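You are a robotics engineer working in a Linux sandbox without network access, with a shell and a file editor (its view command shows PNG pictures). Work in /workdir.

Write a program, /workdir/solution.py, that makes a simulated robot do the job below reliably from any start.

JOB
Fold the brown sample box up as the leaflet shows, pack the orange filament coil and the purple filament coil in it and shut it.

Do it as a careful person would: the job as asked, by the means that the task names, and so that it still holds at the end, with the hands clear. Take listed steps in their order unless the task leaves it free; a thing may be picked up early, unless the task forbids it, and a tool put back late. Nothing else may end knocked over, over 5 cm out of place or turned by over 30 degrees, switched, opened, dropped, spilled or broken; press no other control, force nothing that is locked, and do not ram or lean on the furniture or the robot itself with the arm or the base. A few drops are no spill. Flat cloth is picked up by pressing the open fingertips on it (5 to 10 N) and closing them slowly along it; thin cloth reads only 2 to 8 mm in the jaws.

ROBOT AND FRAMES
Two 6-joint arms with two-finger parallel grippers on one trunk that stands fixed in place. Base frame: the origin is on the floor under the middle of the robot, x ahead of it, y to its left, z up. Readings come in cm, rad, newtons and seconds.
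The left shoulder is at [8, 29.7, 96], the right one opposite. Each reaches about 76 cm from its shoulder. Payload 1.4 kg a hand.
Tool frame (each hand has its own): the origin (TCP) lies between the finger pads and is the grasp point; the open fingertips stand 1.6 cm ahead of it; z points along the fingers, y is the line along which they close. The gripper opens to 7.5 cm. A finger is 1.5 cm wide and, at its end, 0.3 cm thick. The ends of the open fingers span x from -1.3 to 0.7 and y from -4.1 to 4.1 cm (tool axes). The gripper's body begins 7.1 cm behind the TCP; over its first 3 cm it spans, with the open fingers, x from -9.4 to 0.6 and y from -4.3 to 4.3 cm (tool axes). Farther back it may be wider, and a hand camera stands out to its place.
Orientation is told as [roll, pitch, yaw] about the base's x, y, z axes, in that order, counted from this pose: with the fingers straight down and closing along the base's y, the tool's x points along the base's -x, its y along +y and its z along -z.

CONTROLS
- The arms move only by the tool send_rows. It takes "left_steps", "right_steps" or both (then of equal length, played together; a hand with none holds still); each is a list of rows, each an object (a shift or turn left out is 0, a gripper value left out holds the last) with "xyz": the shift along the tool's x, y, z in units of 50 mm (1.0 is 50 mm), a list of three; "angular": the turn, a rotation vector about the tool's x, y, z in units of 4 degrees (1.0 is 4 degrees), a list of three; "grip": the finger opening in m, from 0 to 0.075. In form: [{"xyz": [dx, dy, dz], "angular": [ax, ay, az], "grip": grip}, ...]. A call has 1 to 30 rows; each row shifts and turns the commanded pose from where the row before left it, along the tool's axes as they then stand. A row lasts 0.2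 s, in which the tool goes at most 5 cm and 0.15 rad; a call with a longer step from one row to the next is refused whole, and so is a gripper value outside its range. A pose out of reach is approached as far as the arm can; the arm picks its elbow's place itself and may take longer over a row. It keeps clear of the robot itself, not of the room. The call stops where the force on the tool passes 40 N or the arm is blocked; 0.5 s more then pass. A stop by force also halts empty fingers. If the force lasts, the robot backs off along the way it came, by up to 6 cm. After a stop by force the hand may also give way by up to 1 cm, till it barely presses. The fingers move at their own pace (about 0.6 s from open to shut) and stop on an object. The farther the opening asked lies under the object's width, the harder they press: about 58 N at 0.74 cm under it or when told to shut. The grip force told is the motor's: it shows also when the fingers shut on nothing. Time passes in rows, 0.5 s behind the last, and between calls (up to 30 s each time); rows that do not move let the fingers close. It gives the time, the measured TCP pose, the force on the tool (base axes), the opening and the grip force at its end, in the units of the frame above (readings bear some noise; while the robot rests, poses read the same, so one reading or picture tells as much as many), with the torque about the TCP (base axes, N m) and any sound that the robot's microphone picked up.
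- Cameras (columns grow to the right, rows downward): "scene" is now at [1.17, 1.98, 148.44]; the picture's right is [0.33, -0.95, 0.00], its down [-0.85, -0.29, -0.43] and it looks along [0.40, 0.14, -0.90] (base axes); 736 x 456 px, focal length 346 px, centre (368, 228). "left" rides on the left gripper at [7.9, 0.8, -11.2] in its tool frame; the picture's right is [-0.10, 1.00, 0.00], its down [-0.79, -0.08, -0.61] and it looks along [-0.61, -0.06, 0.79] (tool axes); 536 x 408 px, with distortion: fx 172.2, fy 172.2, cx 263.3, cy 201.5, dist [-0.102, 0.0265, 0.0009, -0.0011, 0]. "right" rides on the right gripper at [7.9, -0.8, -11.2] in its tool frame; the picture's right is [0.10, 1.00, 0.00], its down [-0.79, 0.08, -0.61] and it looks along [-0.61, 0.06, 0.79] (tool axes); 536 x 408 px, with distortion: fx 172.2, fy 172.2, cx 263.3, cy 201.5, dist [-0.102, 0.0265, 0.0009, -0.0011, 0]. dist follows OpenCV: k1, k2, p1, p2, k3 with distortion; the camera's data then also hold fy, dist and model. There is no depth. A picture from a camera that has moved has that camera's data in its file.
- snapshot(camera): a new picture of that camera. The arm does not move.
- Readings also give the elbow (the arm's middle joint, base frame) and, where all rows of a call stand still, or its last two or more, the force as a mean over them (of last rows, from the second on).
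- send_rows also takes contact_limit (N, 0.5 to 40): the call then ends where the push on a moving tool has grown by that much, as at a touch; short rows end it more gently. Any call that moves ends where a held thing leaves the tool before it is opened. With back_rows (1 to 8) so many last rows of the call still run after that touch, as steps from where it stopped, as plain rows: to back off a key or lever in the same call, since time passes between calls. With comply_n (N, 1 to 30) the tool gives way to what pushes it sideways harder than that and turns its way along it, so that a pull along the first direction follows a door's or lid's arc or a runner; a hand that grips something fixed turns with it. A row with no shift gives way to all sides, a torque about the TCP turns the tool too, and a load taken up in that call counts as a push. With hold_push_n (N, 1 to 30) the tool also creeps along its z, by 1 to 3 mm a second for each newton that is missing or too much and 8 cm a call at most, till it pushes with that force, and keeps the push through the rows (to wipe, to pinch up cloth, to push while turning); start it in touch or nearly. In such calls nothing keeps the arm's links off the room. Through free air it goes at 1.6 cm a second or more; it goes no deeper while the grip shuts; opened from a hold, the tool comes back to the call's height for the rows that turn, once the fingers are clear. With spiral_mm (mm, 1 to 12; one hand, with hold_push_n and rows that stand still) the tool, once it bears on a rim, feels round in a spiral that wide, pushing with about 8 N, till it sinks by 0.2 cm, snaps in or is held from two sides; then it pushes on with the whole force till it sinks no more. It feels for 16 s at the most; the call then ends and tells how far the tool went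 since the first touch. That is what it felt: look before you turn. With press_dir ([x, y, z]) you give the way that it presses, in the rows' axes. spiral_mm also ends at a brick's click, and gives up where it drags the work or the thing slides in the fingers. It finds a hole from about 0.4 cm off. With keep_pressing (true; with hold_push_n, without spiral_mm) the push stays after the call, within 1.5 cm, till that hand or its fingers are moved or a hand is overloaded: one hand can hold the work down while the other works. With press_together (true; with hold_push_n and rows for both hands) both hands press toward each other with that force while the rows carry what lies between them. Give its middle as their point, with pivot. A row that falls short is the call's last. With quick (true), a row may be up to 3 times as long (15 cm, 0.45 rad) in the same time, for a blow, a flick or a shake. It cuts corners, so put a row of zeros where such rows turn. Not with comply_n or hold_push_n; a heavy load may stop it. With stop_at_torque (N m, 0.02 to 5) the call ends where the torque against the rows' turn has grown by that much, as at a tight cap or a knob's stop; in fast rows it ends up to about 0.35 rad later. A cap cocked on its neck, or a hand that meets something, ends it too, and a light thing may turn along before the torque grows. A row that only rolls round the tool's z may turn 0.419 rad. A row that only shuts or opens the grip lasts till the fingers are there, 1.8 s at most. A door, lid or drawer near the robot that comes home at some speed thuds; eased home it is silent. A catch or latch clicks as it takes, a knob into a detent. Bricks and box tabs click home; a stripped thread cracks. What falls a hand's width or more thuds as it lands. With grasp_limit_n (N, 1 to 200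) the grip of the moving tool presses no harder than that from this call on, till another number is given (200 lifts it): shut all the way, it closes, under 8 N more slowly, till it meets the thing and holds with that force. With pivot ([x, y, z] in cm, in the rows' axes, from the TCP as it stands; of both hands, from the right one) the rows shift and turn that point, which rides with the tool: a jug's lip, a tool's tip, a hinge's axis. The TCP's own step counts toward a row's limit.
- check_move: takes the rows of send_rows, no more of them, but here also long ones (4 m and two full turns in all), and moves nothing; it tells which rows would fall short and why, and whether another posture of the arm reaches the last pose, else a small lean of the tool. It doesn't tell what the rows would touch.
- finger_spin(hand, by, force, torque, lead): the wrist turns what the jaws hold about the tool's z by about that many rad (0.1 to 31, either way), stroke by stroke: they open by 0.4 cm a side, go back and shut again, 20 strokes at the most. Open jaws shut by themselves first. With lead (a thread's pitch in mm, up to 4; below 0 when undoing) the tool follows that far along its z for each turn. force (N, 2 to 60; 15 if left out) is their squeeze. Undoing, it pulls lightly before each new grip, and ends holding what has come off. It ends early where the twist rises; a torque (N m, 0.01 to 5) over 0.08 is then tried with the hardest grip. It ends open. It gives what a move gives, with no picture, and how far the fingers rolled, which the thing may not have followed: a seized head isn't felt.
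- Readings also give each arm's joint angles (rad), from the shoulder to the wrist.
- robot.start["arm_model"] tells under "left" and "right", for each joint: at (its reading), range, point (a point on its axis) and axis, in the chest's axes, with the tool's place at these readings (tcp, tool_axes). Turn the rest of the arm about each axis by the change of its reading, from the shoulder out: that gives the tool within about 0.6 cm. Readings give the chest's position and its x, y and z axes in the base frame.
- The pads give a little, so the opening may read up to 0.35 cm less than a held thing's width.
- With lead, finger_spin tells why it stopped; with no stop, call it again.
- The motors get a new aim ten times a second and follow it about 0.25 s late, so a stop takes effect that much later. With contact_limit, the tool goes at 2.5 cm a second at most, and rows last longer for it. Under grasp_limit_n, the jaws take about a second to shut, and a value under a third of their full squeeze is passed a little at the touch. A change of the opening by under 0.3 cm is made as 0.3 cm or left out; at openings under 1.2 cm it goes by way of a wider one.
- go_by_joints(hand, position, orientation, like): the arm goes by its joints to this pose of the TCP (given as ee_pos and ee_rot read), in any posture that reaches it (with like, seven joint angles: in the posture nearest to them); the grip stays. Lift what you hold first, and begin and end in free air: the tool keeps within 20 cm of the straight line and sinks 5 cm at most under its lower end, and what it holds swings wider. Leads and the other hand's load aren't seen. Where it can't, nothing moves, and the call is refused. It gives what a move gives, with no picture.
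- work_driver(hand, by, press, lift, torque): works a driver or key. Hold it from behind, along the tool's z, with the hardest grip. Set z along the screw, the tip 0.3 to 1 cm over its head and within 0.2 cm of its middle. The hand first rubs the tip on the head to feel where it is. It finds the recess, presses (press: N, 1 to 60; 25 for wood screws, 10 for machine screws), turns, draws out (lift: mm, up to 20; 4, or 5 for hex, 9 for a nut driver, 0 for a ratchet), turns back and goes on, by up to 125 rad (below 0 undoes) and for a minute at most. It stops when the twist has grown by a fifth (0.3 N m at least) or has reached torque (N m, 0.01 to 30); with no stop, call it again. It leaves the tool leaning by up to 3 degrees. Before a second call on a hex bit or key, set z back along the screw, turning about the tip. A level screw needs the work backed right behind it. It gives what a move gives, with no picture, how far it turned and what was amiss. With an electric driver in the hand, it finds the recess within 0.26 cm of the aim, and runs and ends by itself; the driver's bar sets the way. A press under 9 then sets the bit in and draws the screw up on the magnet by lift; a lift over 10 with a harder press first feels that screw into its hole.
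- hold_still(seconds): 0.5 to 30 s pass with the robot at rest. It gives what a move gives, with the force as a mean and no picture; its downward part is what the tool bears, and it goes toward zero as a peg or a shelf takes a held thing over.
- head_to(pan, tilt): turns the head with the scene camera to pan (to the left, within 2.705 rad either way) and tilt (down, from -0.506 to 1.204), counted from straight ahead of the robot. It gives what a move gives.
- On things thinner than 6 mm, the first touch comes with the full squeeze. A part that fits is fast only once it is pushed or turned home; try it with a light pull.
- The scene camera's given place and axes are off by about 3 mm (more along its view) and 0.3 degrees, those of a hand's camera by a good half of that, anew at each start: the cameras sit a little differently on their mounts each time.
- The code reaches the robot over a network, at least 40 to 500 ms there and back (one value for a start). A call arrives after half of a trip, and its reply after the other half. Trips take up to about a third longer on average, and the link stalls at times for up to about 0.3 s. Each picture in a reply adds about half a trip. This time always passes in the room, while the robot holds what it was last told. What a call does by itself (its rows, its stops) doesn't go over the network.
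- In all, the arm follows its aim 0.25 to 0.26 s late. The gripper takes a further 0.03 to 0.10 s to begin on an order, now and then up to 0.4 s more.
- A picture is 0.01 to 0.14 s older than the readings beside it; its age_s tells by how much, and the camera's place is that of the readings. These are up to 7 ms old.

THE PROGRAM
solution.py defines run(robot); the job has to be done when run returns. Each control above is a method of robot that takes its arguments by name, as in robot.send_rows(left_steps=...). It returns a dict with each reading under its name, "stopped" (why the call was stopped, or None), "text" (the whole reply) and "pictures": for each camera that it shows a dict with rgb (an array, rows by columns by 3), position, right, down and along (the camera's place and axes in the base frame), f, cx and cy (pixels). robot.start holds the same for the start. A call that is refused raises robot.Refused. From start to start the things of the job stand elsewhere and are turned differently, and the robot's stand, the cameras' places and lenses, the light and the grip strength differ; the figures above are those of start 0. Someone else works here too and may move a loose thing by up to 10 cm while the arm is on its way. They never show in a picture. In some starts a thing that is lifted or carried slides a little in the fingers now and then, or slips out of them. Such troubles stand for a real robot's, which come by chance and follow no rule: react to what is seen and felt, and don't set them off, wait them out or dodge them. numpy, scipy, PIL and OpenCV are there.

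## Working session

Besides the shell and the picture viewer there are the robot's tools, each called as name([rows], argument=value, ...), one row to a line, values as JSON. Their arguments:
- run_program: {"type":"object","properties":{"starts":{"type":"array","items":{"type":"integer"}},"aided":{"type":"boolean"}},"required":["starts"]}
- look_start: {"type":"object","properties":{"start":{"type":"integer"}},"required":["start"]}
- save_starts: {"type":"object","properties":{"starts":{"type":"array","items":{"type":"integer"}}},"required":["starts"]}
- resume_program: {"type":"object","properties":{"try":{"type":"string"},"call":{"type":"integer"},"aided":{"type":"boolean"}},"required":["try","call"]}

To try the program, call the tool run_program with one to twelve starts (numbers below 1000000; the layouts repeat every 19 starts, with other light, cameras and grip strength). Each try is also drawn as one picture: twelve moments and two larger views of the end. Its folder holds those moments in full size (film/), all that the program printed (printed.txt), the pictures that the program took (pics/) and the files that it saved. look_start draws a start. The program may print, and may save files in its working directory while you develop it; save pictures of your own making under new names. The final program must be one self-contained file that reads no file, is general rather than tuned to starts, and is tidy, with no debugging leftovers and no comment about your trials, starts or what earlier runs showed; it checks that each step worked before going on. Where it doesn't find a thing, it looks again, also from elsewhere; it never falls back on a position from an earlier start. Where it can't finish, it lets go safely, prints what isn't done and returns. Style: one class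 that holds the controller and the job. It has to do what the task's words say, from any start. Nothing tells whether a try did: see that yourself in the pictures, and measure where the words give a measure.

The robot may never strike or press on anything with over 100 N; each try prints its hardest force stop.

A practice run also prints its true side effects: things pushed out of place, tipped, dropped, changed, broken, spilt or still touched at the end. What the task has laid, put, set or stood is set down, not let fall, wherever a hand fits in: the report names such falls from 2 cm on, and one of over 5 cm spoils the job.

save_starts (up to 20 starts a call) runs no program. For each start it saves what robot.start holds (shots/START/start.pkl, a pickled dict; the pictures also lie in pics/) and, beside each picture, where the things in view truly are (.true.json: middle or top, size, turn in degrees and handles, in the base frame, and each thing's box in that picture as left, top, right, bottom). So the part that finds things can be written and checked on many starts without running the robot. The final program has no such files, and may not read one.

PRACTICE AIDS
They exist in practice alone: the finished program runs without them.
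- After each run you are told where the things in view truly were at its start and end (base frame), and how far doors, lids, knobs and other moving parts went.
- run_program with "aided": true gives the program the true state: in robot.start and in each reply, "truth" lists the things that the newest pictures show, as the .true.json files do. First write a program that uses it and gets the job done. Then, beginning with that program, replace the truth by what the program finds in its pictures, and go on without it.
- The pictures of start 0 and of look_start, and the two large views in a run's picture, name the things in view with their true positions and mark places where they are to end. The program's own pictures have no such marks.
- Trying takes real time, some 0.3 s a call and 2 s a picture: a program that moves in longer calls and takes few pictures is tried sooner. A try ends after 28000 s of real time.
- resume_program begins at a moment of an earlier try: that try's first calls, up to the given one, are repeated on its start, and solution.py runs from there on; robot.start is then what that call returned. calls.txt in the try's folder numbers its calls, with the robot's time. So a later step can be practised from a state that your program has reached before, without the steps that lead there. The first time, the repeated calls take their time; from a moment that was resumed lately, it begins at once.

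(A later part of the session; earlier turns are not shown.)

```bash
cd /workdir; for s in 31 16; do n=$(grep SIDES runs/049_start$s/trace.txt | cut -d' ' -f2); python3 tr.py 049_start$s $n 200 ts | cut -c1-140; echo; done
```

```text
SIDES 101
#102 L(8.6,12.2,9.1) d(-0.2,0.2,0.1) F(-8,-1,0) g3.5
#104 L(8.0,12.2,4.0) d(0.4,0.3,-0.1) F(-1,-1,6) g0.2 Sf=86 box(38.8,15.0,-2.9) tilt1
#105 L(6.5,3.7,4.2) d(0.1,-0.5,-0.1) F(-6,1,8) g0.2 EfB=158
#107 L(4.0,7.7,9.5) d(-0.1,0.1,-0.1) F(1,0,-2) g3.0 Sf=81 EfB=87
#109 L(-8.4,11.2,9.1) d(-0.7,-0.1,0.1) F(4,-1,-1) g3.5
#111 L(-8.2,11.2,4.0) d(0.1,0.1,-0.1) F(1,-1,5) g0.2 Sn=85
#112 L(-6.8,4.6,4.1) d(0.1,-0.3,-0.1) F(3,-3,8) g0.2 EnB=157
#114 L(-4.9,7.8,9.4) d(-0.1,0.1,0) F(0,0,-2) g3.0 Sn=82 EnB=87
#116 L(-8.5,-11.2,9.1) d(-0.2,0.3,0.1) F(-4,4,1) g3.5
#118 L(-8.1,-11.2,4.0) d(0.1,-0.1,-0.2) F(0,1,7) g0.2 Sn=86
#119 L(-6.3,-4.8,4.1) d(0.4,0,-0.1) F(2,-2,7) g0.2 EnF=150
#121 L(-4.8,-8.0,9.3) d(-0.1,0,-0.2) F(0,0,-2) g3.0 Sn=83 EnF=85
#123 L(-8.5,1.5,9.0) d(0,-0.1,-0.2) F(3,-3,-1) g4.0
#125 L(-7.7,1.5,4.2) d(-0.1,0,0.1) F(-5,3,2) g0.2 Sn=90
#126 L(-7.7,1.5,4.2) d(-0.2,0.2,0.2) F(-3,3,2) g0.2  box(38.2,9.2,-0.4)
#127 L(-8.5,1.5,9.0) d(0.2,-0.2,0.2) F(0,2,-2) g4.0 Sn=83
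#129 L(0,16.0,14.0) d(-0.4,0.2,0.1) F(-6,1,-0) g0.0
#130 R(8.6,-12.1,9.1) d(-0.4,-0.2,-0.1) F(-10,-5,-2) g3.5
#132 R(8.0,-12.2,4.0) d(0.4,0,0) F(4,1,8) g0.3 Sf=84 box(38.2,9.2,0) tilt2
#133 R(5.9,-4.0,4.1) d(1.5,1.4,1.1) F(-8,-9,12) g0.2 MISS 0.6 Sf=92 EfF=141 box(40.7,10.6,-9.7)
#135 R(3.9,-8.1,9.5) d(-0.3,-0.1,-0.6) F(0,1,-3) g3.0 Sf=81 EfF=70 box(40.9,10.9,-7.8)
#137 R(-1.0,-23.0,5.7) d(0,-0.2,-0.5) F(4,1,-2) g4.5 inner=28 box(39.4,7.6,-12.8)
#138 see r 0.37 err(1.2,3.1,5.0) inner:35/28
EARS 138
#139 L(0.8,5.6,9.9) d(0.1,0.1,0) F(-1,1,1) g0.0
#141 L(1.0,4.0,0.3) d(0.2,0,0.8) F(-2,1,12) g0.0 Sf=90 EfB=82 box(41.0,6.8,-10.9)
#142 L(1.0,4.0,0.3) d(-0.1,1.4,0) F(-6,0,26) g0.0 EnB=78 EfB=71
#143 R(-1.0,-17.9,1.7) d(0.8,0,-0.4) F(0,-4,3) g0.3 front=3
#144 R(-1.0,-10.6,8.9) d(0.5,0.4,0.1) F(-3,-7,-5) g0.2 inner=40 Sf=79 EfF=83 EfB=67 front=66
#146 R(-1.0,-13.5,11.1) d(0.1,0,0.1) F(0,0,-1) g4.5 inner=37 EfF=80 front=32
#147 see r 0.47 err(-1.7,0.7,-1.9) front:38/32 EnB:87/78 EfF:70/80 EfB:87/67
LIFTED 147
#148 R(3.4,-19.6,10.7) d(0.1,-0.2,-0.6) F(5,1,-2) g5.8
#149 R(3.5,-7.5,7.4) d(0.1,0.3,0.7) F(-4,-5,4) g5.8 EnF=89 EfF=89 front=88
#150 R(3.5,-6.6,6.8) d(0.2,0.2,1.2) F(-2,-8,5) g5.7 EnF=112 EfF=106 front=93
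#151 R(3.5,-6.3,6.3) d(0.2,0.3,1.3) F(-1,-6,6) g5.4 top=3 inner=44 Sn=80 EnF=117 EfF=110
#152 R(3.5,-6.2,5.5) d(0.1,0.3,1.5) F(-6,-7,10) g5.1 top=6 inner=55
#153 R(3.5,-6.2,4.6) d(0,0.3,1.8) F(-4,-5,14) g4.4 inner=65 EnF=113
#154 R(3.5,-6.4,4.0) d(0,0.2,1.9) F(-3,-4,19) g3.7 top=10 inner=74 EnF=109 EfF=106
#155 R(3.5,-6.7,3.4) d(0,0.4,2.2) F(-3,-4,23) g3.3 inner=84 EnF=104 EfF=103
#156 R(3.5,-7.2,2.8) d(-0.1,1.0,2.8) F(-3,-8,22) g3.1 top=4 inner=92
#157 R(3.5,-7.7,2.5) d(0.1,0.4,3.5) F(-3,-4,21) g1.2 top=12 inner=96 EnF=89 EfF=89 front=86
#158 R(3.5,-7.8,2.6) d(0.4,0.3,3.7) F(0,1,21) g0.0 inner=86 EnF=97 EfF=97 front=91
PINCHED 158
V2
#159 R(3.5,-7.8,1.2) d(0.3,0.5,5.0) F(-2,-1,24) g0.0 EnF=106 EfF=106
#160 L(1.0,4.0,10.0) d(0.1,0.1,-0.1) F(0,-1,-3) g0.0 EfB=72
#161 L(-7.2,-4.0,9.8) d(-0.1,0.3,-0.2) F(4,1,-3) g0.0
#162 L(-4.6,-8.4,6.0) d(0.6,-0.2,0.6) F(-1,1,4) g0.0
#163 L(-4.6,-8.4,5.7) d(0.4,0.2,0.4) F(0,0,13) g0.0 inner=83
TEXT left hand OOR: row 2 (row 2: the arm would meet the robot's body; short by 2.4 cm and 0.087 rad)
TEXT stopped in row 2 (left hand): the arm was blocked (hand on something outside); CMD=MEAS
#164 L(-4.0,-8.4,6.5) d(0,0,0) F(0,-1,1) g0.0 top=9 inner=77
halted
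V7
#165 R(3.5,-7.3,3.0) d(0.3,0.4,3.4) F(-6,-9,14) g1.9 inner=86 EnF=103 box(41.4,7.9,-10.0)
#166 R(3.5,-7.4,5.1) d(0.7,0.6,0.6) F(3,1,3) g2.6 top=6 inner=77 EnF=89 EfF=89 front=88
#167 R(3.5,-7.4,4.8) d(0.5,-0.2,-0.2) F(1,2,15) g2.7 top=10 inner=96 front=85
#168 L(-4.0,-1.0,4.0) d(0.5,-2.6,2.6) F(5,-6,4) g0.0 inner=104 Sf=82 front=90 box(45.1,9.0,-30.0)
#169 L(-4.0,-6.0,2.6) d(0.8,-1.6,2.0) F(-4,2,10) g0.0 inner=109 back=-4 box(45.1,8.9,-29.8) tilt3
TEXT stopped in row 3 (right hand): the arm was blocked (hand on something outside); CMD=MEAS
#170 L(-4.1,-9.5,4.0) d(0,0,0) F(-1,-1,0) g0.0 R(4.4,-6.5,5.3) d(0,0,0) F(0,-1,2) g2.6 top=6 inner=92 back=0
halted
CLICKED False

SIDES 115
#116 L(8.5,12.2,9.1) d(-0.1,0.2,0) F(-4,0,0) g3.5
#118 L(7.9,12.2,4.0) d(0.3,0.2,-0.1) F(5,1,8) g0.2 Sf=86 box(38.4,15.2,0.7) tilt1
#119 L(6.5,3.7,4.1) d(-0.1,-0.4,-0.1) F(-4,2,9) g0.2 EfB=157 box(38.6,15.0,2.2)
#121 L(3.9,7.7,9.4) d(-0.4,0.3,-0.1) F(-1,-1,-2) g3.0 Sf=81 EfB=89
#123 L(-8.3,11.2,9.1) d(-0.5,-0.1,0) F(4,0,0) g3.5
#125 L(-8.2,11.2,4.0) d(-0.1,0,-0.3) F(1,-1,5) g0.2 Sn=86 box(38.8,15.0,1.2) tilt1
#126 L(-6.7,4.6,4.1) d(0.1,-0.2,-0.2) F(2,-2,8) g0.2 EnB=148 box(37.1,13.8,-8.4)
#128 L(-4.8,7.8,9.3) d(0.1,0,-0.1) F(-1,-1,-2) g3.0 EnB=84
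#130 L(-8.4,-11.2,9.1) d(-0.5,0.3,0) F(-4,4,-1) g3.5
#132 L(-8.1,-11.2,4.0) d(0.1,-0.4,-0.2) F(1,-1,7) g0.2
#133 L(-6.2,-4.8,4.1) d(0.3,-0.2,-0.2) F(3,-3,8) g0.2 EnF=150
#135 L(-4.5,-8.0,9.3) d(-0.4,0,-0.1) F(0,0,-3) g3.0 EnF=85
#137 L(-8.3,1.5,9.0) d(0.1,-0.4,-0.2) F(4,-3,0) g4.0
#139 L(-7.7,1.5,4.2) d(0.1,-0.1,-0.2) F(-5,1,0) g0.2 Sn=90
#140 L(-7.7,1.5,4.2) d(-0.4,0.1,-0.1) F(-3,4,1) g0.2  box(37.9,9.3,-0.4)
#141 L(-8.5,1.5,9.0) d(-0.1,0.1,0.4) F(1,0,-2) g4.0 Sn=84
#143 L(0,16.0,14.0) d(-0.8,0,-0.1) F(-4,2,0) g0.0
#144 R(8.4,-12.1,9.1) d(-0.2,-0.2,-0.1) F(-8,-5,-0) g3.5
#146 R(7.9,-12.2,4.0) d(0.2,0,0) F(3,1,7) g0.2 Sf=87 box(38.3,9.3,0.5) tilt1
#147 R(5.5,-4.2,4.3) d(2.0,2.4,1.8) F(-10,-10,15) g0.2 MISS 0.6 Sf=90 EfF=152
#149 R(3.8,-8.1,9.4) d(-0.2,-0.2,-0.5) F(0,0,-2) g3.0 Sf=81 EfF=80 box(38.9,9.7,0.9)
#151 R(-1.0,-23.0,5.6) d(-0.1,-0.3,-0.6) F(4,-1,-3) g4.5 inner=27 box(37.6,4.8,-4.9)
#152 see r 0.37 err(1.2,4.5,5.6) inner:35/27
EARS 152
#153 L(0.8,5.6,9.9) d(-0.2,0.1,-0.4) F(5,0,0) g0.0
#155 L(1.0,4.0,0.3) d(0,-0.2,0.3) F(0,0,7) g0.0 EfB=66
#156 L(1.0,4.0,0.3) d(-0.4,0,-0.1) F(-1,0,22) g0.0
#157 R(-1.0,-17.9,1.7) d(0,0,0.3) F(-1,-5,8) g0.2 top=-3 front=3
#158 R(-1.0,-10.6,8.9) d(0.2,0,0.3) F(-3,-6,-2) g0.2 top=4 inner=48 front=55
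#160 R(-1.0,-13.5,11.1) d(0.2,0.1,-0.2) F(0,0,-2) g4.5 top=0 inner=37 front=27
#161 see r 0.67 err(0.0,-0.1,0.0) EfB:89/66
LIFTED 161
#162 R(0,-20.2,10.0) d(-0.2,-0.1,-0.6) F(4,1,-2) g5.8
#163 R(0,-7.5,7.4) d(-0.1,0.5,1.2) F(-4,-6,6) g5.8 EnF=90 EfF=90 front=90
#164 R(0,-6.6,6.8) d(0,0.1,1.7) F(-2,-9,3) g5.8 EnF=110 EfF=108
#165 R(0,-6.3,6.3) d(0,0.2,1.7) F(-1,-8,7) g5.5 top=3 inner=43 Sn=80 EnF=120 EfF=125 front=94
#166 R(0,-6.2,5.5) d(-0.1,0.5,1.8) F(-4,-8,14) g5.2 inner=53 EfF=138
#167 R(0,-6.2,4.6) d(-0.1,0.5,2.1) F(-3,-7,18) g4.5 top=8 inner=62 Sn=77 EnF=123
#168 R(0,-6.4,4.0) d(-0.2,0.5,2.3) F(-3,-4,23) g3.8 inner=72 EnF=115 EfF=131
#169 R(0,-6.7,3.4) d(-0.3,0.7,2.4) F(0,-6,26) g3.5 inner=77
#170 R(0,-7.2,2.8) d(-0.1,0.9,3.1) F(-1,-5,28) g2.2 top=12 EfF=126
#171 R(0,-7.7,2.5) d(0.1,1.8,4.0) F(-3,-2,27) g1.4 EfF=123
#172 R(0,-7.8,2.6) d(0.3,1.3,3.9) F(0,1,24) g0.0 EfF=119
PINCHED 172
V1
#173 R(0,-8.0,2.7) d(0.2,1.6,3.9) F(-3,-4,20) g0.0
TEXT stopped in row 6 (right hand): the arm was blocked (hand on something outside); CMD=MEAS
#174 R(0.3,-6.3,6.8) d(0,0,0) F(0,-1,6) g0.0
halted
V4
#175 R(0,-8.1,4.0) d(0.3,1.6,2.7) F(-2,6,18) g1.6 inner=92 Sn=80 EnF=89 EfF=89 front=89
#176 R(0,-8.1,3.0) d(-0.4,1.0,2.7) F(-3,10,27) g1.5
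TEXT stopped in row 4 (right hand): the arm was blocked (hand on something outside); CMD=MEAS
#177 R(0.4,-6.3,6.8) d(0,0,0) F(-1,0,7) g1.6 inner=96
halted
V7
#178 R(0,-7.3,3.0) d(0.3,1.2,3.4) F(-3,-3,24) g1.9 inner=99 EnF=92 EfF=92
#179 R(0,-7.4,5.1) d(0.5,1.3,1.7) F(-1,2,8) g2.6 top=8 inner=108 EfB=52 box(37.4,4.0,-3.8)
#180 R(0,-7.4,4.8) d(-0.1,0.9,1.1) F(-2,4,22) g2.5 top=11
#181 L(-4.0,-1.0,4.0) d(-0.4,0.2,-0.2) F(4,-1,-3) g0.0 EfB=71 box(37.4,4.0,-3.8) tilt1
#182 L(-4.0,-6.0,2.6) d(-0.2,0.7,-0.6) F(-3,7,4) g0.0 top=14 inner=112 Sn=83 back=-3 box(37.4,3.9,-3.4) tilt5
#183 L(-4.0,-7.0,2.2) d(-0.4,0.8,-0.9) F(-2,12,4) g0.0 R(0,-7.4,4.8) d(-0.5,0.3,0.5) F(3,-3,27) g2.5 top=17 box(37.4,3.8,-3.3) tilt8
#184 L(-4.0,-7.1,1.2) d(-0.5,0.6,-0.1) F(-6,20,16) g0.0 top=20 EnF=89 Sf=84 EfF=89 box(37.3,3.8,-2.9) tilt9
#185 L(-4.0,0,10.0) d(-0.1,-0.1,-0.1) F(-1,-2,-3) g0.0 EnB=67 box(37.2,3.7,-2.7) tilt9
CLICKED False
```

```bash
cd /workdir && sed -n '/^def experiment/,$p' runs/043_start31/solution.py | cut -c1-200; grep -n "def lock_front" -A22 runs/043_start31/solution.py | cut -c1-170; for s in 31 13; do n=$(grep -n "front=2[0-9]" runs/043_start$s/trace.txt | head -1 | sed 's/.*#\([0-9]*\) .*/\1/'); python3 tr.py 043_start$s $n 400 ts | cut -c1-140 | head -32; echo; done
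```

```text
def experiment(d):
    X=max(38,EDGE.get(START%19,0)+8.5)
    flap,wing={12:(100,90),31:(82,90)}.get(START,(100,92))
    d.use_truth=True
    d.take_truth(); d.swing(right=d.above(28,-35,20,lean(0),0)); calib(d)
    d.swing(left=d.at((0,16,14),lean(0),0))
    for k in range(2):
        d.swing(right=d.at((-3,-22-3*k,14-3*k),lean(30+30*k,60,30+10*k),7.5)); d.see('right')
    for k in range(3):
        if abs(d.state[2])<3 and np.hypot(d.state[0]-X,d.state[1]-16)<1.5: break
        d.drag_box(np.array([X,16,0]),HANDS); d.take_truth()
    d.swing(right=d.above(32,-25,14,lean(0),0))
    d.raise_panel('inner',26)
    for k in range(2):
        if d.fold('inner')<33: d.pry('inner',17)
    d.crease_top(30,55)
    for k in range({31:2,13:1,16:0}[START]): d.deepen_top()
    for side in (-1,1):
        d.raise_panel(('side',side),62)
        d.lay_side(side,170,14)
    for ear in (('ear',1,1),('ear',-1,1),('ear',-1,-1)): d.fold_ear('left',ear,148,9)
    d.shift_box((X,9,0))
    d.swing(left=d.at((0,16,14),lean(0),0))
    d.fold_ear('right',('ear',1,-1),148,9)
    d.swing(right=d.on_inner(0,0,10,4.5)); d.look('right')
    d.hold_floor('left'); d.lift_front()
    d.expect('front',27,6); d.expect('inner',d.fold('inner'),5); d.look('right')
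    d.lock_front(); d.leave_floor('left')
    if d.T['front']['now']<85: return
    for k in ('front','top','inner',('side',1),('side',-1),('ear',1,-1),('ear',-1,-1)): d.expect(k,d.T[k]['now'],2)
    d.look('right'); d.swing(right=d.at((0,-20,14),lean(0),0))
    d.raise_panel('flap',flap)
    d.raise_panel(('wing',-1),wing)
    d.raise_panel(('wing',1),wing)
    d.shift_box((X,9,0))
    d.raise_back()
    d.close_lid()
    d.now=d.robot.hold_still(seconds=3); d.see('scene')
939:    def lock_front(self):
940-        shut = polar(CARD, 55)
941-        self.swing(right=self.straddle((-20, 9), shut))
942-        self.move(right=[self.straddle((-17, 1.3), shut), self.straddle((-12.6, 1.5), shut, step=0.8)]
943-                  + [self.on_front(angle, 3.9, shut, force) for angle, force in ((35, 2), (55, 3), (72, 4), (88, 4))])
944-        self.now = self.robot.hold_still(seconds=1)
945-        self.move(right=[self.straddle((-13.5, 3.2), shut), self.straddle((-13.5, 3.2), polar(7.5, 58))])
946-        self.move(right=[self.on_front(angle, 4.4, polar(7.5, roll), force) for angle, roll, force in ((50, 55, 1), (70, 52, 3), (90, 45, 4))])
947-        for outer, inner, push in ((4.5, 7.3, (4, 0)), (4.4, 6, (2, -6)), (4, 5, (1, -9)), (3.6, 4, (0, -9)), (2.6, 2.6, (0, -9))):
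948-            self.move(right=[self.straddle((-8.3, outer), (3.1, inner - outer), None, push, 0.4)], sliding=True)
949-        self.move(right=[self.straddle((-8.3, 1), (gap, 0), None, (0, -8), 0.4) for gap in (2.6, 2.2, 1.8, 1.4, 1)], sliding=True)
950-        self.move(right=[self.straddle((-8.3, 1), (1, 0), 0, (0, -8))] * 3, sliding=True, grasp_limit_n=12)
951-        self.now = self.robot.hold_still(seconds=1)
952-        self.p(self.now['right_finger_gap'], self.now['right_grip_force'], self.truth_text())
953-        self.move(right=[self.straddle((-9.3, 1.5), (3, 0))], grasp_limit_n=200)
954-        self.move(right=[self.straddle((-9.3, 9), (3, 0))])
955-
956-    # ---- the back wall and the lid ----
957-
958-    def on_flap(self, back, roll, radius, grip, step=None):
959-        """The jaws across the flap while the back wall and the lid stand at this angle."""
960-        out, up = polar(21.14, back) + polar(radius, 90 + roll)
961-        return self.at((0, 8.15 + out, CARD / 2 + up), lean(0, 90, roll) @ about([0, 1, 0], -15), grip, step=step)

Traceback (most recent call last):
  File "/workdir/tr.py", line 3, in <module>
    run=sys.argv[1]; a=int(sys.argv[2]) if len(sys.argv)>2 else 0; b=int(sys.argv[3]) if len(sys.argv)>3 else 9999
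                                                                     ~~~^^^^^^^^^^^^^
ValueError: invalid literal for int() with base 10: 'ts'
Traceback (most recent call last):
  File "/workdir/tr.py", line 3, in <module>
    run=sys.argv[1]; a=int(sys.argv[2]) if len(sys.argv)>2 else 0; b=int(sys.argv[3]) if len(sys.argv)>3 else 9999
                                                                     ~~~^^^^^^^^^^^^^
ValueError: invalid literal for int() with base 10: 'ts'
```

```bash
cd /workdir && grep -l "top=6[0-9] inner=1" runs/0*/trace.txt; for r in 034_start12 034_start31 034_start50; do echo $r; python3 tr.py $r 0 400 ts | grep -B8 -A7 -m1 "inner=[6-9][0-9]" | cut -c1-130 | head -0; done; for r in $(grep -l "top=[56][0-9] inner=1" runs/0*/trace.txt | head -4); do echo $r; grep -B9 -A5 -m1 "top=[56][0-9] inner=1" $r | sed 's/ t=[0-9]*//; s/E[nf]B=[-0-9?]* //g; s/| box.*)//' | cut -c1-140; done
```

```text
runs/030_start12/trace.txt
runs/031_start12/trace.txt
runs/033_start50/trace.txt
034_start12
034_start31
034_start50
runs/024_start35/trace.txt
#142 R(0,-6.4,7.0) d(0,0.1,-0.6) F(0,0,-2) g6.4 front=90 top=7 inner=53 Sn=81 EnF=90 Sf=82 EfF=90 
#143 R(0,-6.0,6.3) d(-0.1,-0.2,-0.5) F(-4,-4,4) g6.1 front=90 top=10 inner=66 Sn=81 EnF=91 Sf=82 EfF=91 
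#144 R(0,-5.9,5.5) d(-0.1,-0.3,-0.8) F(-5,-5,3) g5.5 front=91 top=12 inner=91 Sn=81 EnF=91 Sf=82 EfF=91 
#145 R(0,-6.1,4.9) d(-0.2,0.4,-1.0) F(-5,-6,5) g4.9 front=90 top=11 inner=105 Sn=81 EnF=91 Sf=82 EfF=91 
#146 R(0,-6.2,4.0) d(-0.2,0.5,-0.5) F(-4,-6,11) g4.6 front=90 top=14 inner=109 Sn=82 EnF=91 Sf=82 EfF=91 
#147 R(0,-6.5,3.1) d(-0.1,0.5,-0.1) F(3,0,23) g4.1 front=90 top=17 inner=112 Sn=83 EnF=90 Sf=83 EfF=90 
#148 R(0,-6.8,2.4) d(-0.2,0.3,0.3) F(1,0,27) g3.5 front=90 top=21 inner=114 Sn=84 EnF=90 Sf=84 EfF=90 
#149 R(0,-7.2,1.7) d(0,0.5,1.2) F(2,1,22) g2.8 front=90 top=28 inner=116 Sn=85 EnF=90 Sf=85 EfF=90 
#150 R(0,-7.8,1.3) d(0,0.7,1.8) F(1,0,16) g2.0 front=90 top=37 inner=117 Sn=86 EnF=90 Sf=86 EfF=90 
#151 R(0,-7.9,1.9) d(0.1,0.1,1.2) F(-1,1,6) g0.9 front=90 top=53 inner=124 Sn=87 EnF=90 Sf=87 EfF=90 
0.81 52.4 front=90 top=57 inner=123 Sn=88 EnF=90 Sf=87 EfF=90 
#153 R(0,-7.5,2.3) d(0.2,0.5,1.4) F(-3,-2,0) g3.0 front=87 top=39 inner=102 Sn=87 EnF=89 Sf=87 EfF=89 
#154 R(0,-7.5,9.0) d(-0.3,-0.1,-0.3) F(0,0,-2) g3.0 front=53 top=27 inner=72 Sn=84 EnF=83 Sf=87 EfF=85 
#155 L(-2.0,4.0,10.0) d(0.2,-0.1,-0.1) F(0,-2,-2) g0.0 front=52 top=27 inner=71 Sn=84 EnF=82 Sf=82 EfF=83 
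runs/024_start54/trace.txt
#131 R(0,-6.5,7.0) d(0,0.2,-0.3) F(1,-1,-2) g6.3 front=90 top=8 inner=51 Sn=81 EnF=91 Sf=82 EfF=91 
#132 R(0,-6.1,6.3) d(-0.1,-0.1,-0.4) F(-4,-3,4) g5.7 front=91 top=12 inner=66 Sn=81 EnF=92 Sf=82 EfF=92 
#133 R(0,-6.0,5.5) d(-0.1,-0.2,-0.8) F(-5,-5,4) g5.1 front=91 top=13 inner=93 Sn=81 EnF=92 Sf=82 EfF=92 
#134 R(0,-6.1,4.9) d(-0.1,0.3,-0.7) F(-4,-5,7) g4.6 front=90 top=11 inner=105 Sn=81 EnF=90 Sf=82 EfF=90 
#135 R(0,-6.3,4.1) d(-0.1,0.6,-0.2) F(-4,-7,12) g4.3 front=90 top=14 inner=108 Sn=82 EnF=91 Sf=82 EfF=91 
#136 R(0,-6.5,3.2) d(0,0.7,0.2) F(1,0,21) g4.0 front=90 top=16 inner=111 Sn=83 EnF=91 Sf=83 EfF=91 
#137 R(0,-6.8,2.5) d(-0.2,0.6,0.6) F(2,0,25) g3.5 front=90 top=20 inner=114 Sn=84 EnF=90 Sf=84 EfF=90 
#138 R(0,-7.2,1.9) d(0,0.7,1.3) F(-1,-2,20) g2.9 front=90 top=26 inner=115 Sn=84 EnF=90 Sf=84 EfF=90 
#139 R(0,-7.8,1.5) d(0.1,0.9,1.9) F(3,1,18) g2.2 front=90 top=34 inner=117 Sn=85 EnF=90 Sf=85 EfF=90 
#140 R(0,-7.9,1.9) d(0.1,0.2,1.5) F(2,3,10) g0.9 front=90 top=51 inner=125 Sn=87 EnF=90 Sf=87 EfF=90 
0.82 50.2 front=90 top=57 inner=122 Sn=88 EnF=90 Sf=87 EfF=90 
#142 R(0,-7.5,2.3) d(0.2,0.7,1.5) F(-2,-2,0) g3.0 front=88 top=38 inner=104 Sn=87 EnF=89 Sf=87 EfF=89 
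#143 R(0,-7.5,9.0) d(-0.3,-0.2,-0.5) F(0,0,-2) g3.0 front=54 top=27 inner=73 Sn=83 EnF=83 Sf=87 EfF=85 
#144 L(-2.0,4.0,10.0) d(0,0.1,-0.1) F(-1,-2,-3) g0.0 front=51 top=27 inner=71 Sn=83 EnF=82 Sf=83 EfF=83 
runs/030_start12/trace.txt
#147 R(0,-7.1,3.7) d(-0.3,-0.1,0.5) F(-3,-2,17) g3.3 front=91 top=29 inner=81 Sn=81 EnF=93 Sf=82 EfF=94 
#148 R(0,-7.2,3.3) d(-0.3,0.1,1.0) F(-2,-3,18) g2.8 front=91 top=34 inner=87 Sn=83 EnF=93 Sf=83 EfF=93 
      f (-0.3,-8.4,3.6) (-0.3,-5.9,4.9) grip 3.9 T (0.48,0.02,0.15)
#149 R(0,-7.4,3.1) d(-0.2,0.3,1.2) F(-3,-4,17) g2.4 front=91 top=36 inner=94 Sn=84 EnF=93 Sf=84 EfF=93 
      f (-0.2,-8.2,3.9) (-0.2,-6.0,4.7) grip 6.7 T (0.36,0,0.09)
#150 R(0,-7.6,2.8) d(-0.2,0.4,1.4) F(-4,-4,16) g1.9 front=90 top=41 inner=102 Sn=85 EnF=92 Sf=85 EfF=92 
      f (-0.2,-8.1,4.0) (-0.2,-6.2,4.4) grip 17.2 T (0.27,0.06,0.18)
#151 R(0,-7.8,2.7) d(-0.1,0.5,1.4) F(-2,-4,16) g1.5 front=89 top=49 inner=109 Sn=86 EnF=90 Sf=86 EfF=90 
      f (-0.1,-8.1,4.1) (-0.1,-6.6,4.1) grip 23.3 T (0.20,0.17,0.19)
#152 R(0,-7.9,2.4) d(-0.2,0.4,1.3) F(1,0,24) g1.4 front=89 top=53 inner=111 Sn=87 EnF=90 Sf=87 EfF=90 
0.91 16.9 front=90 top=69 inner=111 Sn=88 EnF=90 Sf=88 EfF=90 
#154 R(0,-7.5,2.3) d(-0.2,0.5,-0.6) F(1,2,-3) g3.0 front=89 top=62 inner=99 Sn=88 EnF=90 Sf=88 EfF=90 
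#155 R(0,-7.5,9.0) d(-0.6,0.3,-0.4) F(0,0,-2) g3.0 front=52 top=40 inner=64 Sn=83 EnF=83 Sf=85 EfF=84 
#156 L(1.0,4.0,10.0) d(0.4,-0.1,0.1) F(0,-1,-2) g0.0 front=51 top=40 inner=63 Sn=83 EnF=82 Sf=85 EfF=83 
runs/031_start12/trace.txt
RESUMED ('029_start12', 140) ee diff ['(0,0.01,0.01)', '(0.01,-0.01,0)']
#141 R(0,-16.9,1.4) d(-0.8,-0.2,-0.2) F(-2,-2,2) g0.3 front=26 top=32 inner=37 Sn=83 EnF=82 Sf=81 EfF=81 
#142 R(0,-7.3,6.7) d(-0.3,0,-0.6) F(-1,-3,-4) g5.0 front=82 top=41 inner=44 Sn=80 EnF=88 Sf=80 EfF=88 
   TEXT stopped in row 11 (right hand): the held thing left the tool; CMD=MEAS
#144 R(0,-7.1,3.7) d(-0.4,-0.1,0.3) F(-4,-2,20) g3.3 front=90 top=29 inner=84 Sn=81 EnF=92 Sf=82 EfF=92 
#145 R(0,-7.8,2.7) d(-0.2,0.6,1.5) F(-5,-5,14) g1.7 front=89 top=42 inner=109 Sn=86 EnF=90 Sf=86 EfF=90 
#146 R(0,-7.8,4.2) d(-0.2,0.3,0.3) F(0,0,3) g0.9 front=90 top=49 inner=122 Sn=87 EnF=90 Sf=87 EfF=90 
      pinch (-0.2,-8.0,4.5) (-0.2,-7.1,4.5) grip 31.5 T (0.07,0.11,0.10)
#147 R(0,-8.0,4.2) d(-0.3,0.4,-0.1) F(-6,-6,13) g0.9 front=90 top=59 inner=120 Sn=88 EnF=90 Sf=88 EfF=90 
      roll (-0.3,-8.1,4.2) (-0.3,-7.2,4.1) grip 51.0 T (0.87,-0.38,0.11)
#148 R(0,-8.2,4.3) d(-0.2,0.8,-0.2) F(-6,-8,12) g1.1 front=90 top=67 inner=112 Sn=88 EnF=90 Sf=88 EfF=90 
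      roll (-0.2,-8.0,4.3) (-0.2,-6.9,4.0) grip 50.7 T (1.04,-0.06,0.18)
#149 R(-0.2,-8.7,4.2) d(0,1.3,-0.1) F(6,2,16) g1.2 MISS 1.1 front=90 top=68 inner=112 Sn=88 EnF=90 Sf=88 EfF=90 
      roll (-0.2,-8.0,4.3) (-0.2,-6.9,4.0) grip 50.9 T (0.78,0.91,0.20)
```

```bash
cd /workdir && sed -n '/^def experiment/,$p' runs/024_start35/solution.py | tail -32 | cut -c1-220; python3 tr.py 024_start35 132 146 ts | cut -c1-140; python3 tr.py 049_start12 112 140 ts | cut -c1-140; python3 tr.py 049_start18 85 112 t | cut -c1-140
```

```text
def experiment(d):
    flap,wing,d.TOP,d.RADIUS={16:(104,92,(110,175),4.3),35:(104,92,(110,175),4.7),54:(84,92,(110,175),4.5)}[START]
    d.take_truth(); d.swing(right=d.at((-8,-45,22),lean(0),0)); calib(d)
    d.raise_panel(('side',-1),86,(38,16,0))
    d.raise_panel(('side',1),86)
    d.raise_panel('inner',25)
    for ear in (('ear',1,1),('ear',-1,1),('ear',-1,-1)): d.fold_ear('left',ear,148,9)
    d.shift_box((38,9,0))
    d.swing(left=d.at((0,16,14),lean(0),0))
    for k in range(2):
        d.swing(right=d.at((-3,-18-3*k,12-3*k),lean(30+30*k,60,10+15*k),7.5)); d.see('right')
    d.fold_ear('right',('ear',1,-1),148,9)
    d.swing(right=d.at((0,-22,8),lean(0,90,42),0)); d.see('right')
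    d.hold_floor('left'); d.scoop_front()
    d.expect('front',30,6); d.expect('inner',d.fold('inner'),5); d.see('right')
    d.lock_front(); d.leave_floor('left')
    if d.T['front']['now']<80: return
    for k in ('front','top','inner',('side',1),('side',-1),('ear',1,-1),('ear',-1,-1)): d.expect(k,89,2)
    d.see('right'); d.swing(right=d.at((0,-20,14),lean(0),0))
    d.raise_panel('flap',flap)
    d.raise_panel(('wing',-1),wing)
    d.raise_panel(('wing',1),wing)
    d.raise_back()
    d.close_lid()
    d.now=d.robot.hold_still(seconds=3); d.see('scene')
#132 R(0,-10.3,8.7) d(0.2,0.3,0.3) F(0,-2,-3) g0.0 top=8 inner=55 front=56
#134 R(0,-21.1,7.6) d(0.1,0,0.1) F(-6,2,1) g0.0 top=0 inner=33 front=27
#135 see r 0.38 err(-0.3,-0.2,-0.5) EfB:83/75
#136 R(0,-18.9,2.3) d(-0.2,0.1,0.1) F(1,-1,2) g0.2
#137 R(0,-13.4,2.4) d(0,-0.4,0.3) F(1,-6,5) g0.2 front=31
#138 R(0,-11.5,3.9) d(0,0.1,0.8) F(2,-4,-0) g2.0 EnF=85 EfF=85 front=66
#139 R(0,-9.1,5.9) d(0.1,0.4,0) F(0,-2,-3) g4.5 Sn=81 EnF=89 EfF=89 front=88
#140 R(0,-7.3,7.1) d(0.3,0.5,0.2) F(-1,-2,-4) g6.0 top=3 inner=40
#141 R(0,-7.0,7.6) d(0.2,0.1,-0.3) F(1,-1,4) g6.7 top=0 inner=36
#142 R(0,-6.4,7.0) d(0,0.1,-0.6) F(0,0,-2) g6.4 top=7 inner=53
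#143 R(0,-6.0,6.3) d(-0.1,-0.2,-0.5) F(-4,-4,4) g6.1 top=10 inner=66
#144 R(0,-5.9,5.5) d(-0.1,-0.3,-0.8) F(-5,-5,3) g5.5 inner=91 front=91
#145 R(0,-6.1,4.9) d(-0.2,0.4,-1.0) F(-5,-6,5) g4.9 inner=105
#146 R(0,-6.2,4.0) d(-0.2,0.5,-0.5) F(-4,-6,11) g4.6 top=14 inner=109
#113 L(-8.2,-11.3,9.1) d(-0.3,0.2,0.2) F(-4,4,0) g3.5
#115 L(-7.9,-11.2,4.0) d(0.1,-0.2,-0.1) F(1,0,7) g0.2
#116 L(-6.3,-4.8,4.1) d(0.3,0.1,-0.1) F(2,0,8) g0.2 EnF=150
#118 L(-4.8,-8.0,9.3) d(-0.1,-0.2,-0.1) F(0,0,-2) g3.0 EnF=85
#120 L(-8.5,1.5,9.0) d(0.2,-0.3,-0.1) F(4,-4,0) g4.0
#122 L(-7.7,1.5,4.2) d(0.2,-0.3,0) F(-5,0,1) g0.2 Sn=90
#123 L(-7.7,1.5,4.2) d(-0.2,-0.2,0.2) F(-4,4,1) g0.2  box(37.9,9.0,-1.1)
#124 L(-8.5,1.5,9.0) d(-0.4,0,0.3) F(0,1,-2) g4.1 Sn=82
#126 L(0,16.0,14.0) d(-0.4,-0.2,0) F(-6,1,-1) g0.0
#127 R(8.7,-12.1,9.1) d(-0.4,-0.1,0) F(-8,-5,-1) g3.5
#129 R(8.0,-12.2,4.0) d(0.2,0.2,-0.1) F(-1,0,6) g0.2 Sf=85
#130 R(6.1,-3.8,4.0) d(1.2,1.0,0.6) F(-4,-3,13) g0.2 MISS 0.7 Sf=89 EfF=147 box(39.6,10.0,-4.5)
#132 R(4.1,-8.1,9.5) d(-0.3,-0.3,-0.4) F(-1,0,-2) g3.0 MISS 0.4 Sf=80 EfF=78 box(41.0,11.0,-10.4)
#134 R(-1.0,-23.5,4.7) d(-0.1,-0.2,-0.3) F(3,1,-4) g4.5 inner=23 box(37.8,5.4,-18.7)
#135 see r 0.34 err(2.3,5.2,9.0) inner:29/23
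EARS 135
#136 L(0.8,5.6,9.9) d(0.2,0.1,0) F(0,0,2) g0.0
#138 L(1.0,4.0,0.3) d(0.3,0,0.6) F(-2,0,10) g0.0 Sf=92 EfB=78 box(39.8,3.9,-13.7)
#139 L(1.0,4.0,0.3) d(0.1,0.8,0.1) F(-4,-1,25) g0.0
TEXT right hand OOR: row 2 (row 2: the arm would meet the robot's body; short by 1.1 cm and 0.035 rad)
#140 R(0.6,-20.0,3.5) d(0,0,0) F(1,0,3) g4.5 MISS 1.0 inner=19 EnB=81
Traceback (most recent call last):
File "solution.py", line 1126, in run
try: experiment(d)
File "solution.py", line 1210, in experiment
d.lift_front()
~~~~~~~~~~~~^^
File "solution.py", line 923, in lift_front
self.move(right=[self.on_inner(0, start, 7.5, 4.5), self.on_inner(0, start, 3.6, 4.5, step=1.2),
~~~~~~~~~^^^^^^^^^^^^^^^^^^^^^^^^^^^^^^^^^^^^^^^^^^^^^^^^^^^^^^^^^^^^^^^^^^^^^^^^^^^^^^^^^^^^^^^
File "solution.py", line 456, in move
self.play({hand: self.plan(hand, points, step) for hand, points in zip(HANDS, (left, right)) if points}, **options)
~~~~~~~~~^^^^^^^^^^^^^^^^^^^^^^^^^^^^^^^^^^^^^^^^^^^^^^^^^^^^^^^^^^^^^^^^^^^^^^^^^^^^^^^^^^^^^^^^^^^^^^^^^^^^^^^^^^
File "solution.py", line 1083, in play
if ok: raise ok
File "solution.py", line 1076, in play
try: BoxPacker.play(s,plans,**kw); ok=None
File "solution.py", line 445, in play
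raise Halted(stopped or "out of reach")
<run_path>.Halted: out of reach

#85 R(-3.2,-5.6,10.0) d(-0.3,0.3,-0.1) F(-4,-4,0) g0.0
#86 see r 0.74 err(0.0,0.0,-0.1)
#87 R(-3.0,-4.0,0.3) d(-0.1,-0.2,0.3) F(1,-1,6) g0.0
#88 R(-3.0,-4.0,0.3) d(-0.2,-0.3,0.1) F(0,0,11) g0.0
#89 L(3.9,4.0,3.1) d(0.5,-0.1,0.4) F(8,0,2) g0.0 Sf=135
#90 L(3.9,4.0,3.1) d(0.2,-0.1,0.3) F(7,0,2) g0.0 EfF=-4 EfB=-3
#91 L(3.9,4.0,2.9) d(0,-0.1,0.4) F(3,1,6) g0.0 Sf=138 EfB=-6
#93 L(9.1,4.0,10.0) d(-0.3,0.5,-0.4) F(0,0,-3) g0.0 Sf=78 EfF=0 EfB=0
#94 R(-3.0,-31.0,14.0) d(-0.3,-0.3,-0.4) F(4,2,-1) g0.0
#95 see l 0.59 err(0.0,0.1,0.0)
SIDES 95
#96 L(8.9,12.2,9.1) d(-0.3,0.3,0.1) F(-8,0,0) g3.5
#97 see l 0.65 err(0.0,0.0,-0.1)
#98 L(8.2,12.2,4.0) d(0.3,0.4,-0.3) F(-1,0,6) g0.3 Sf=81 EfB=-3 box(39.1,14.4,-1.0) tilt2
#99 L(6.6,3.7,4.2) d(-0.7,-0.8,-0.6) F(-6,2,7) g0.4 Sf=92 EfB=118 box(45.7,10.7,36.5)
#101 L(4.3,7.7,9.6) d(-0.1,0,-0.2) F(0,-1,-2) g3.0 Sf=79 EfB=55
#102 see l 0.18 err(-6.7,3.8,-37.3) EfB:86/55
#103 L(-8.5,11.2,9.1) d(0.3,0,0.1) F(4,0,0) g3.5
#104 see l 0.26 err(-6.7,3.8,-37.3) EfB:86/55
#105 L(-8.2,11.2,4.0) d(-1.1,0.6,-0.7) F(-1,-1,2) g0.0
#106 L(-6.8,4.6,4.1) d(-1.0,-0.4,-1.5) F(4,-2,-2) g0.0
#108 L(-4.9,7.8,9.4) d(-0.6,0.3,0) F(-1,0,-2) g3.0
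#109 see l 0.24 err(-6.7,3.8,-37.3) EnB:86/-4 EfB:86/55
#110 L(-8.6,-11.2,9.1) d(-0.3,0.5,0.1) F(-4,5,-0) g3.5
#111 see l 0.25 err(-6.7,3.8,-37.3) EnB:86/-4 EfB:86/55
#112 L(-8.2,-11.2,4.0) d(-0.5,-0.3,-1.0) F(-1,0,2) g0.0
```

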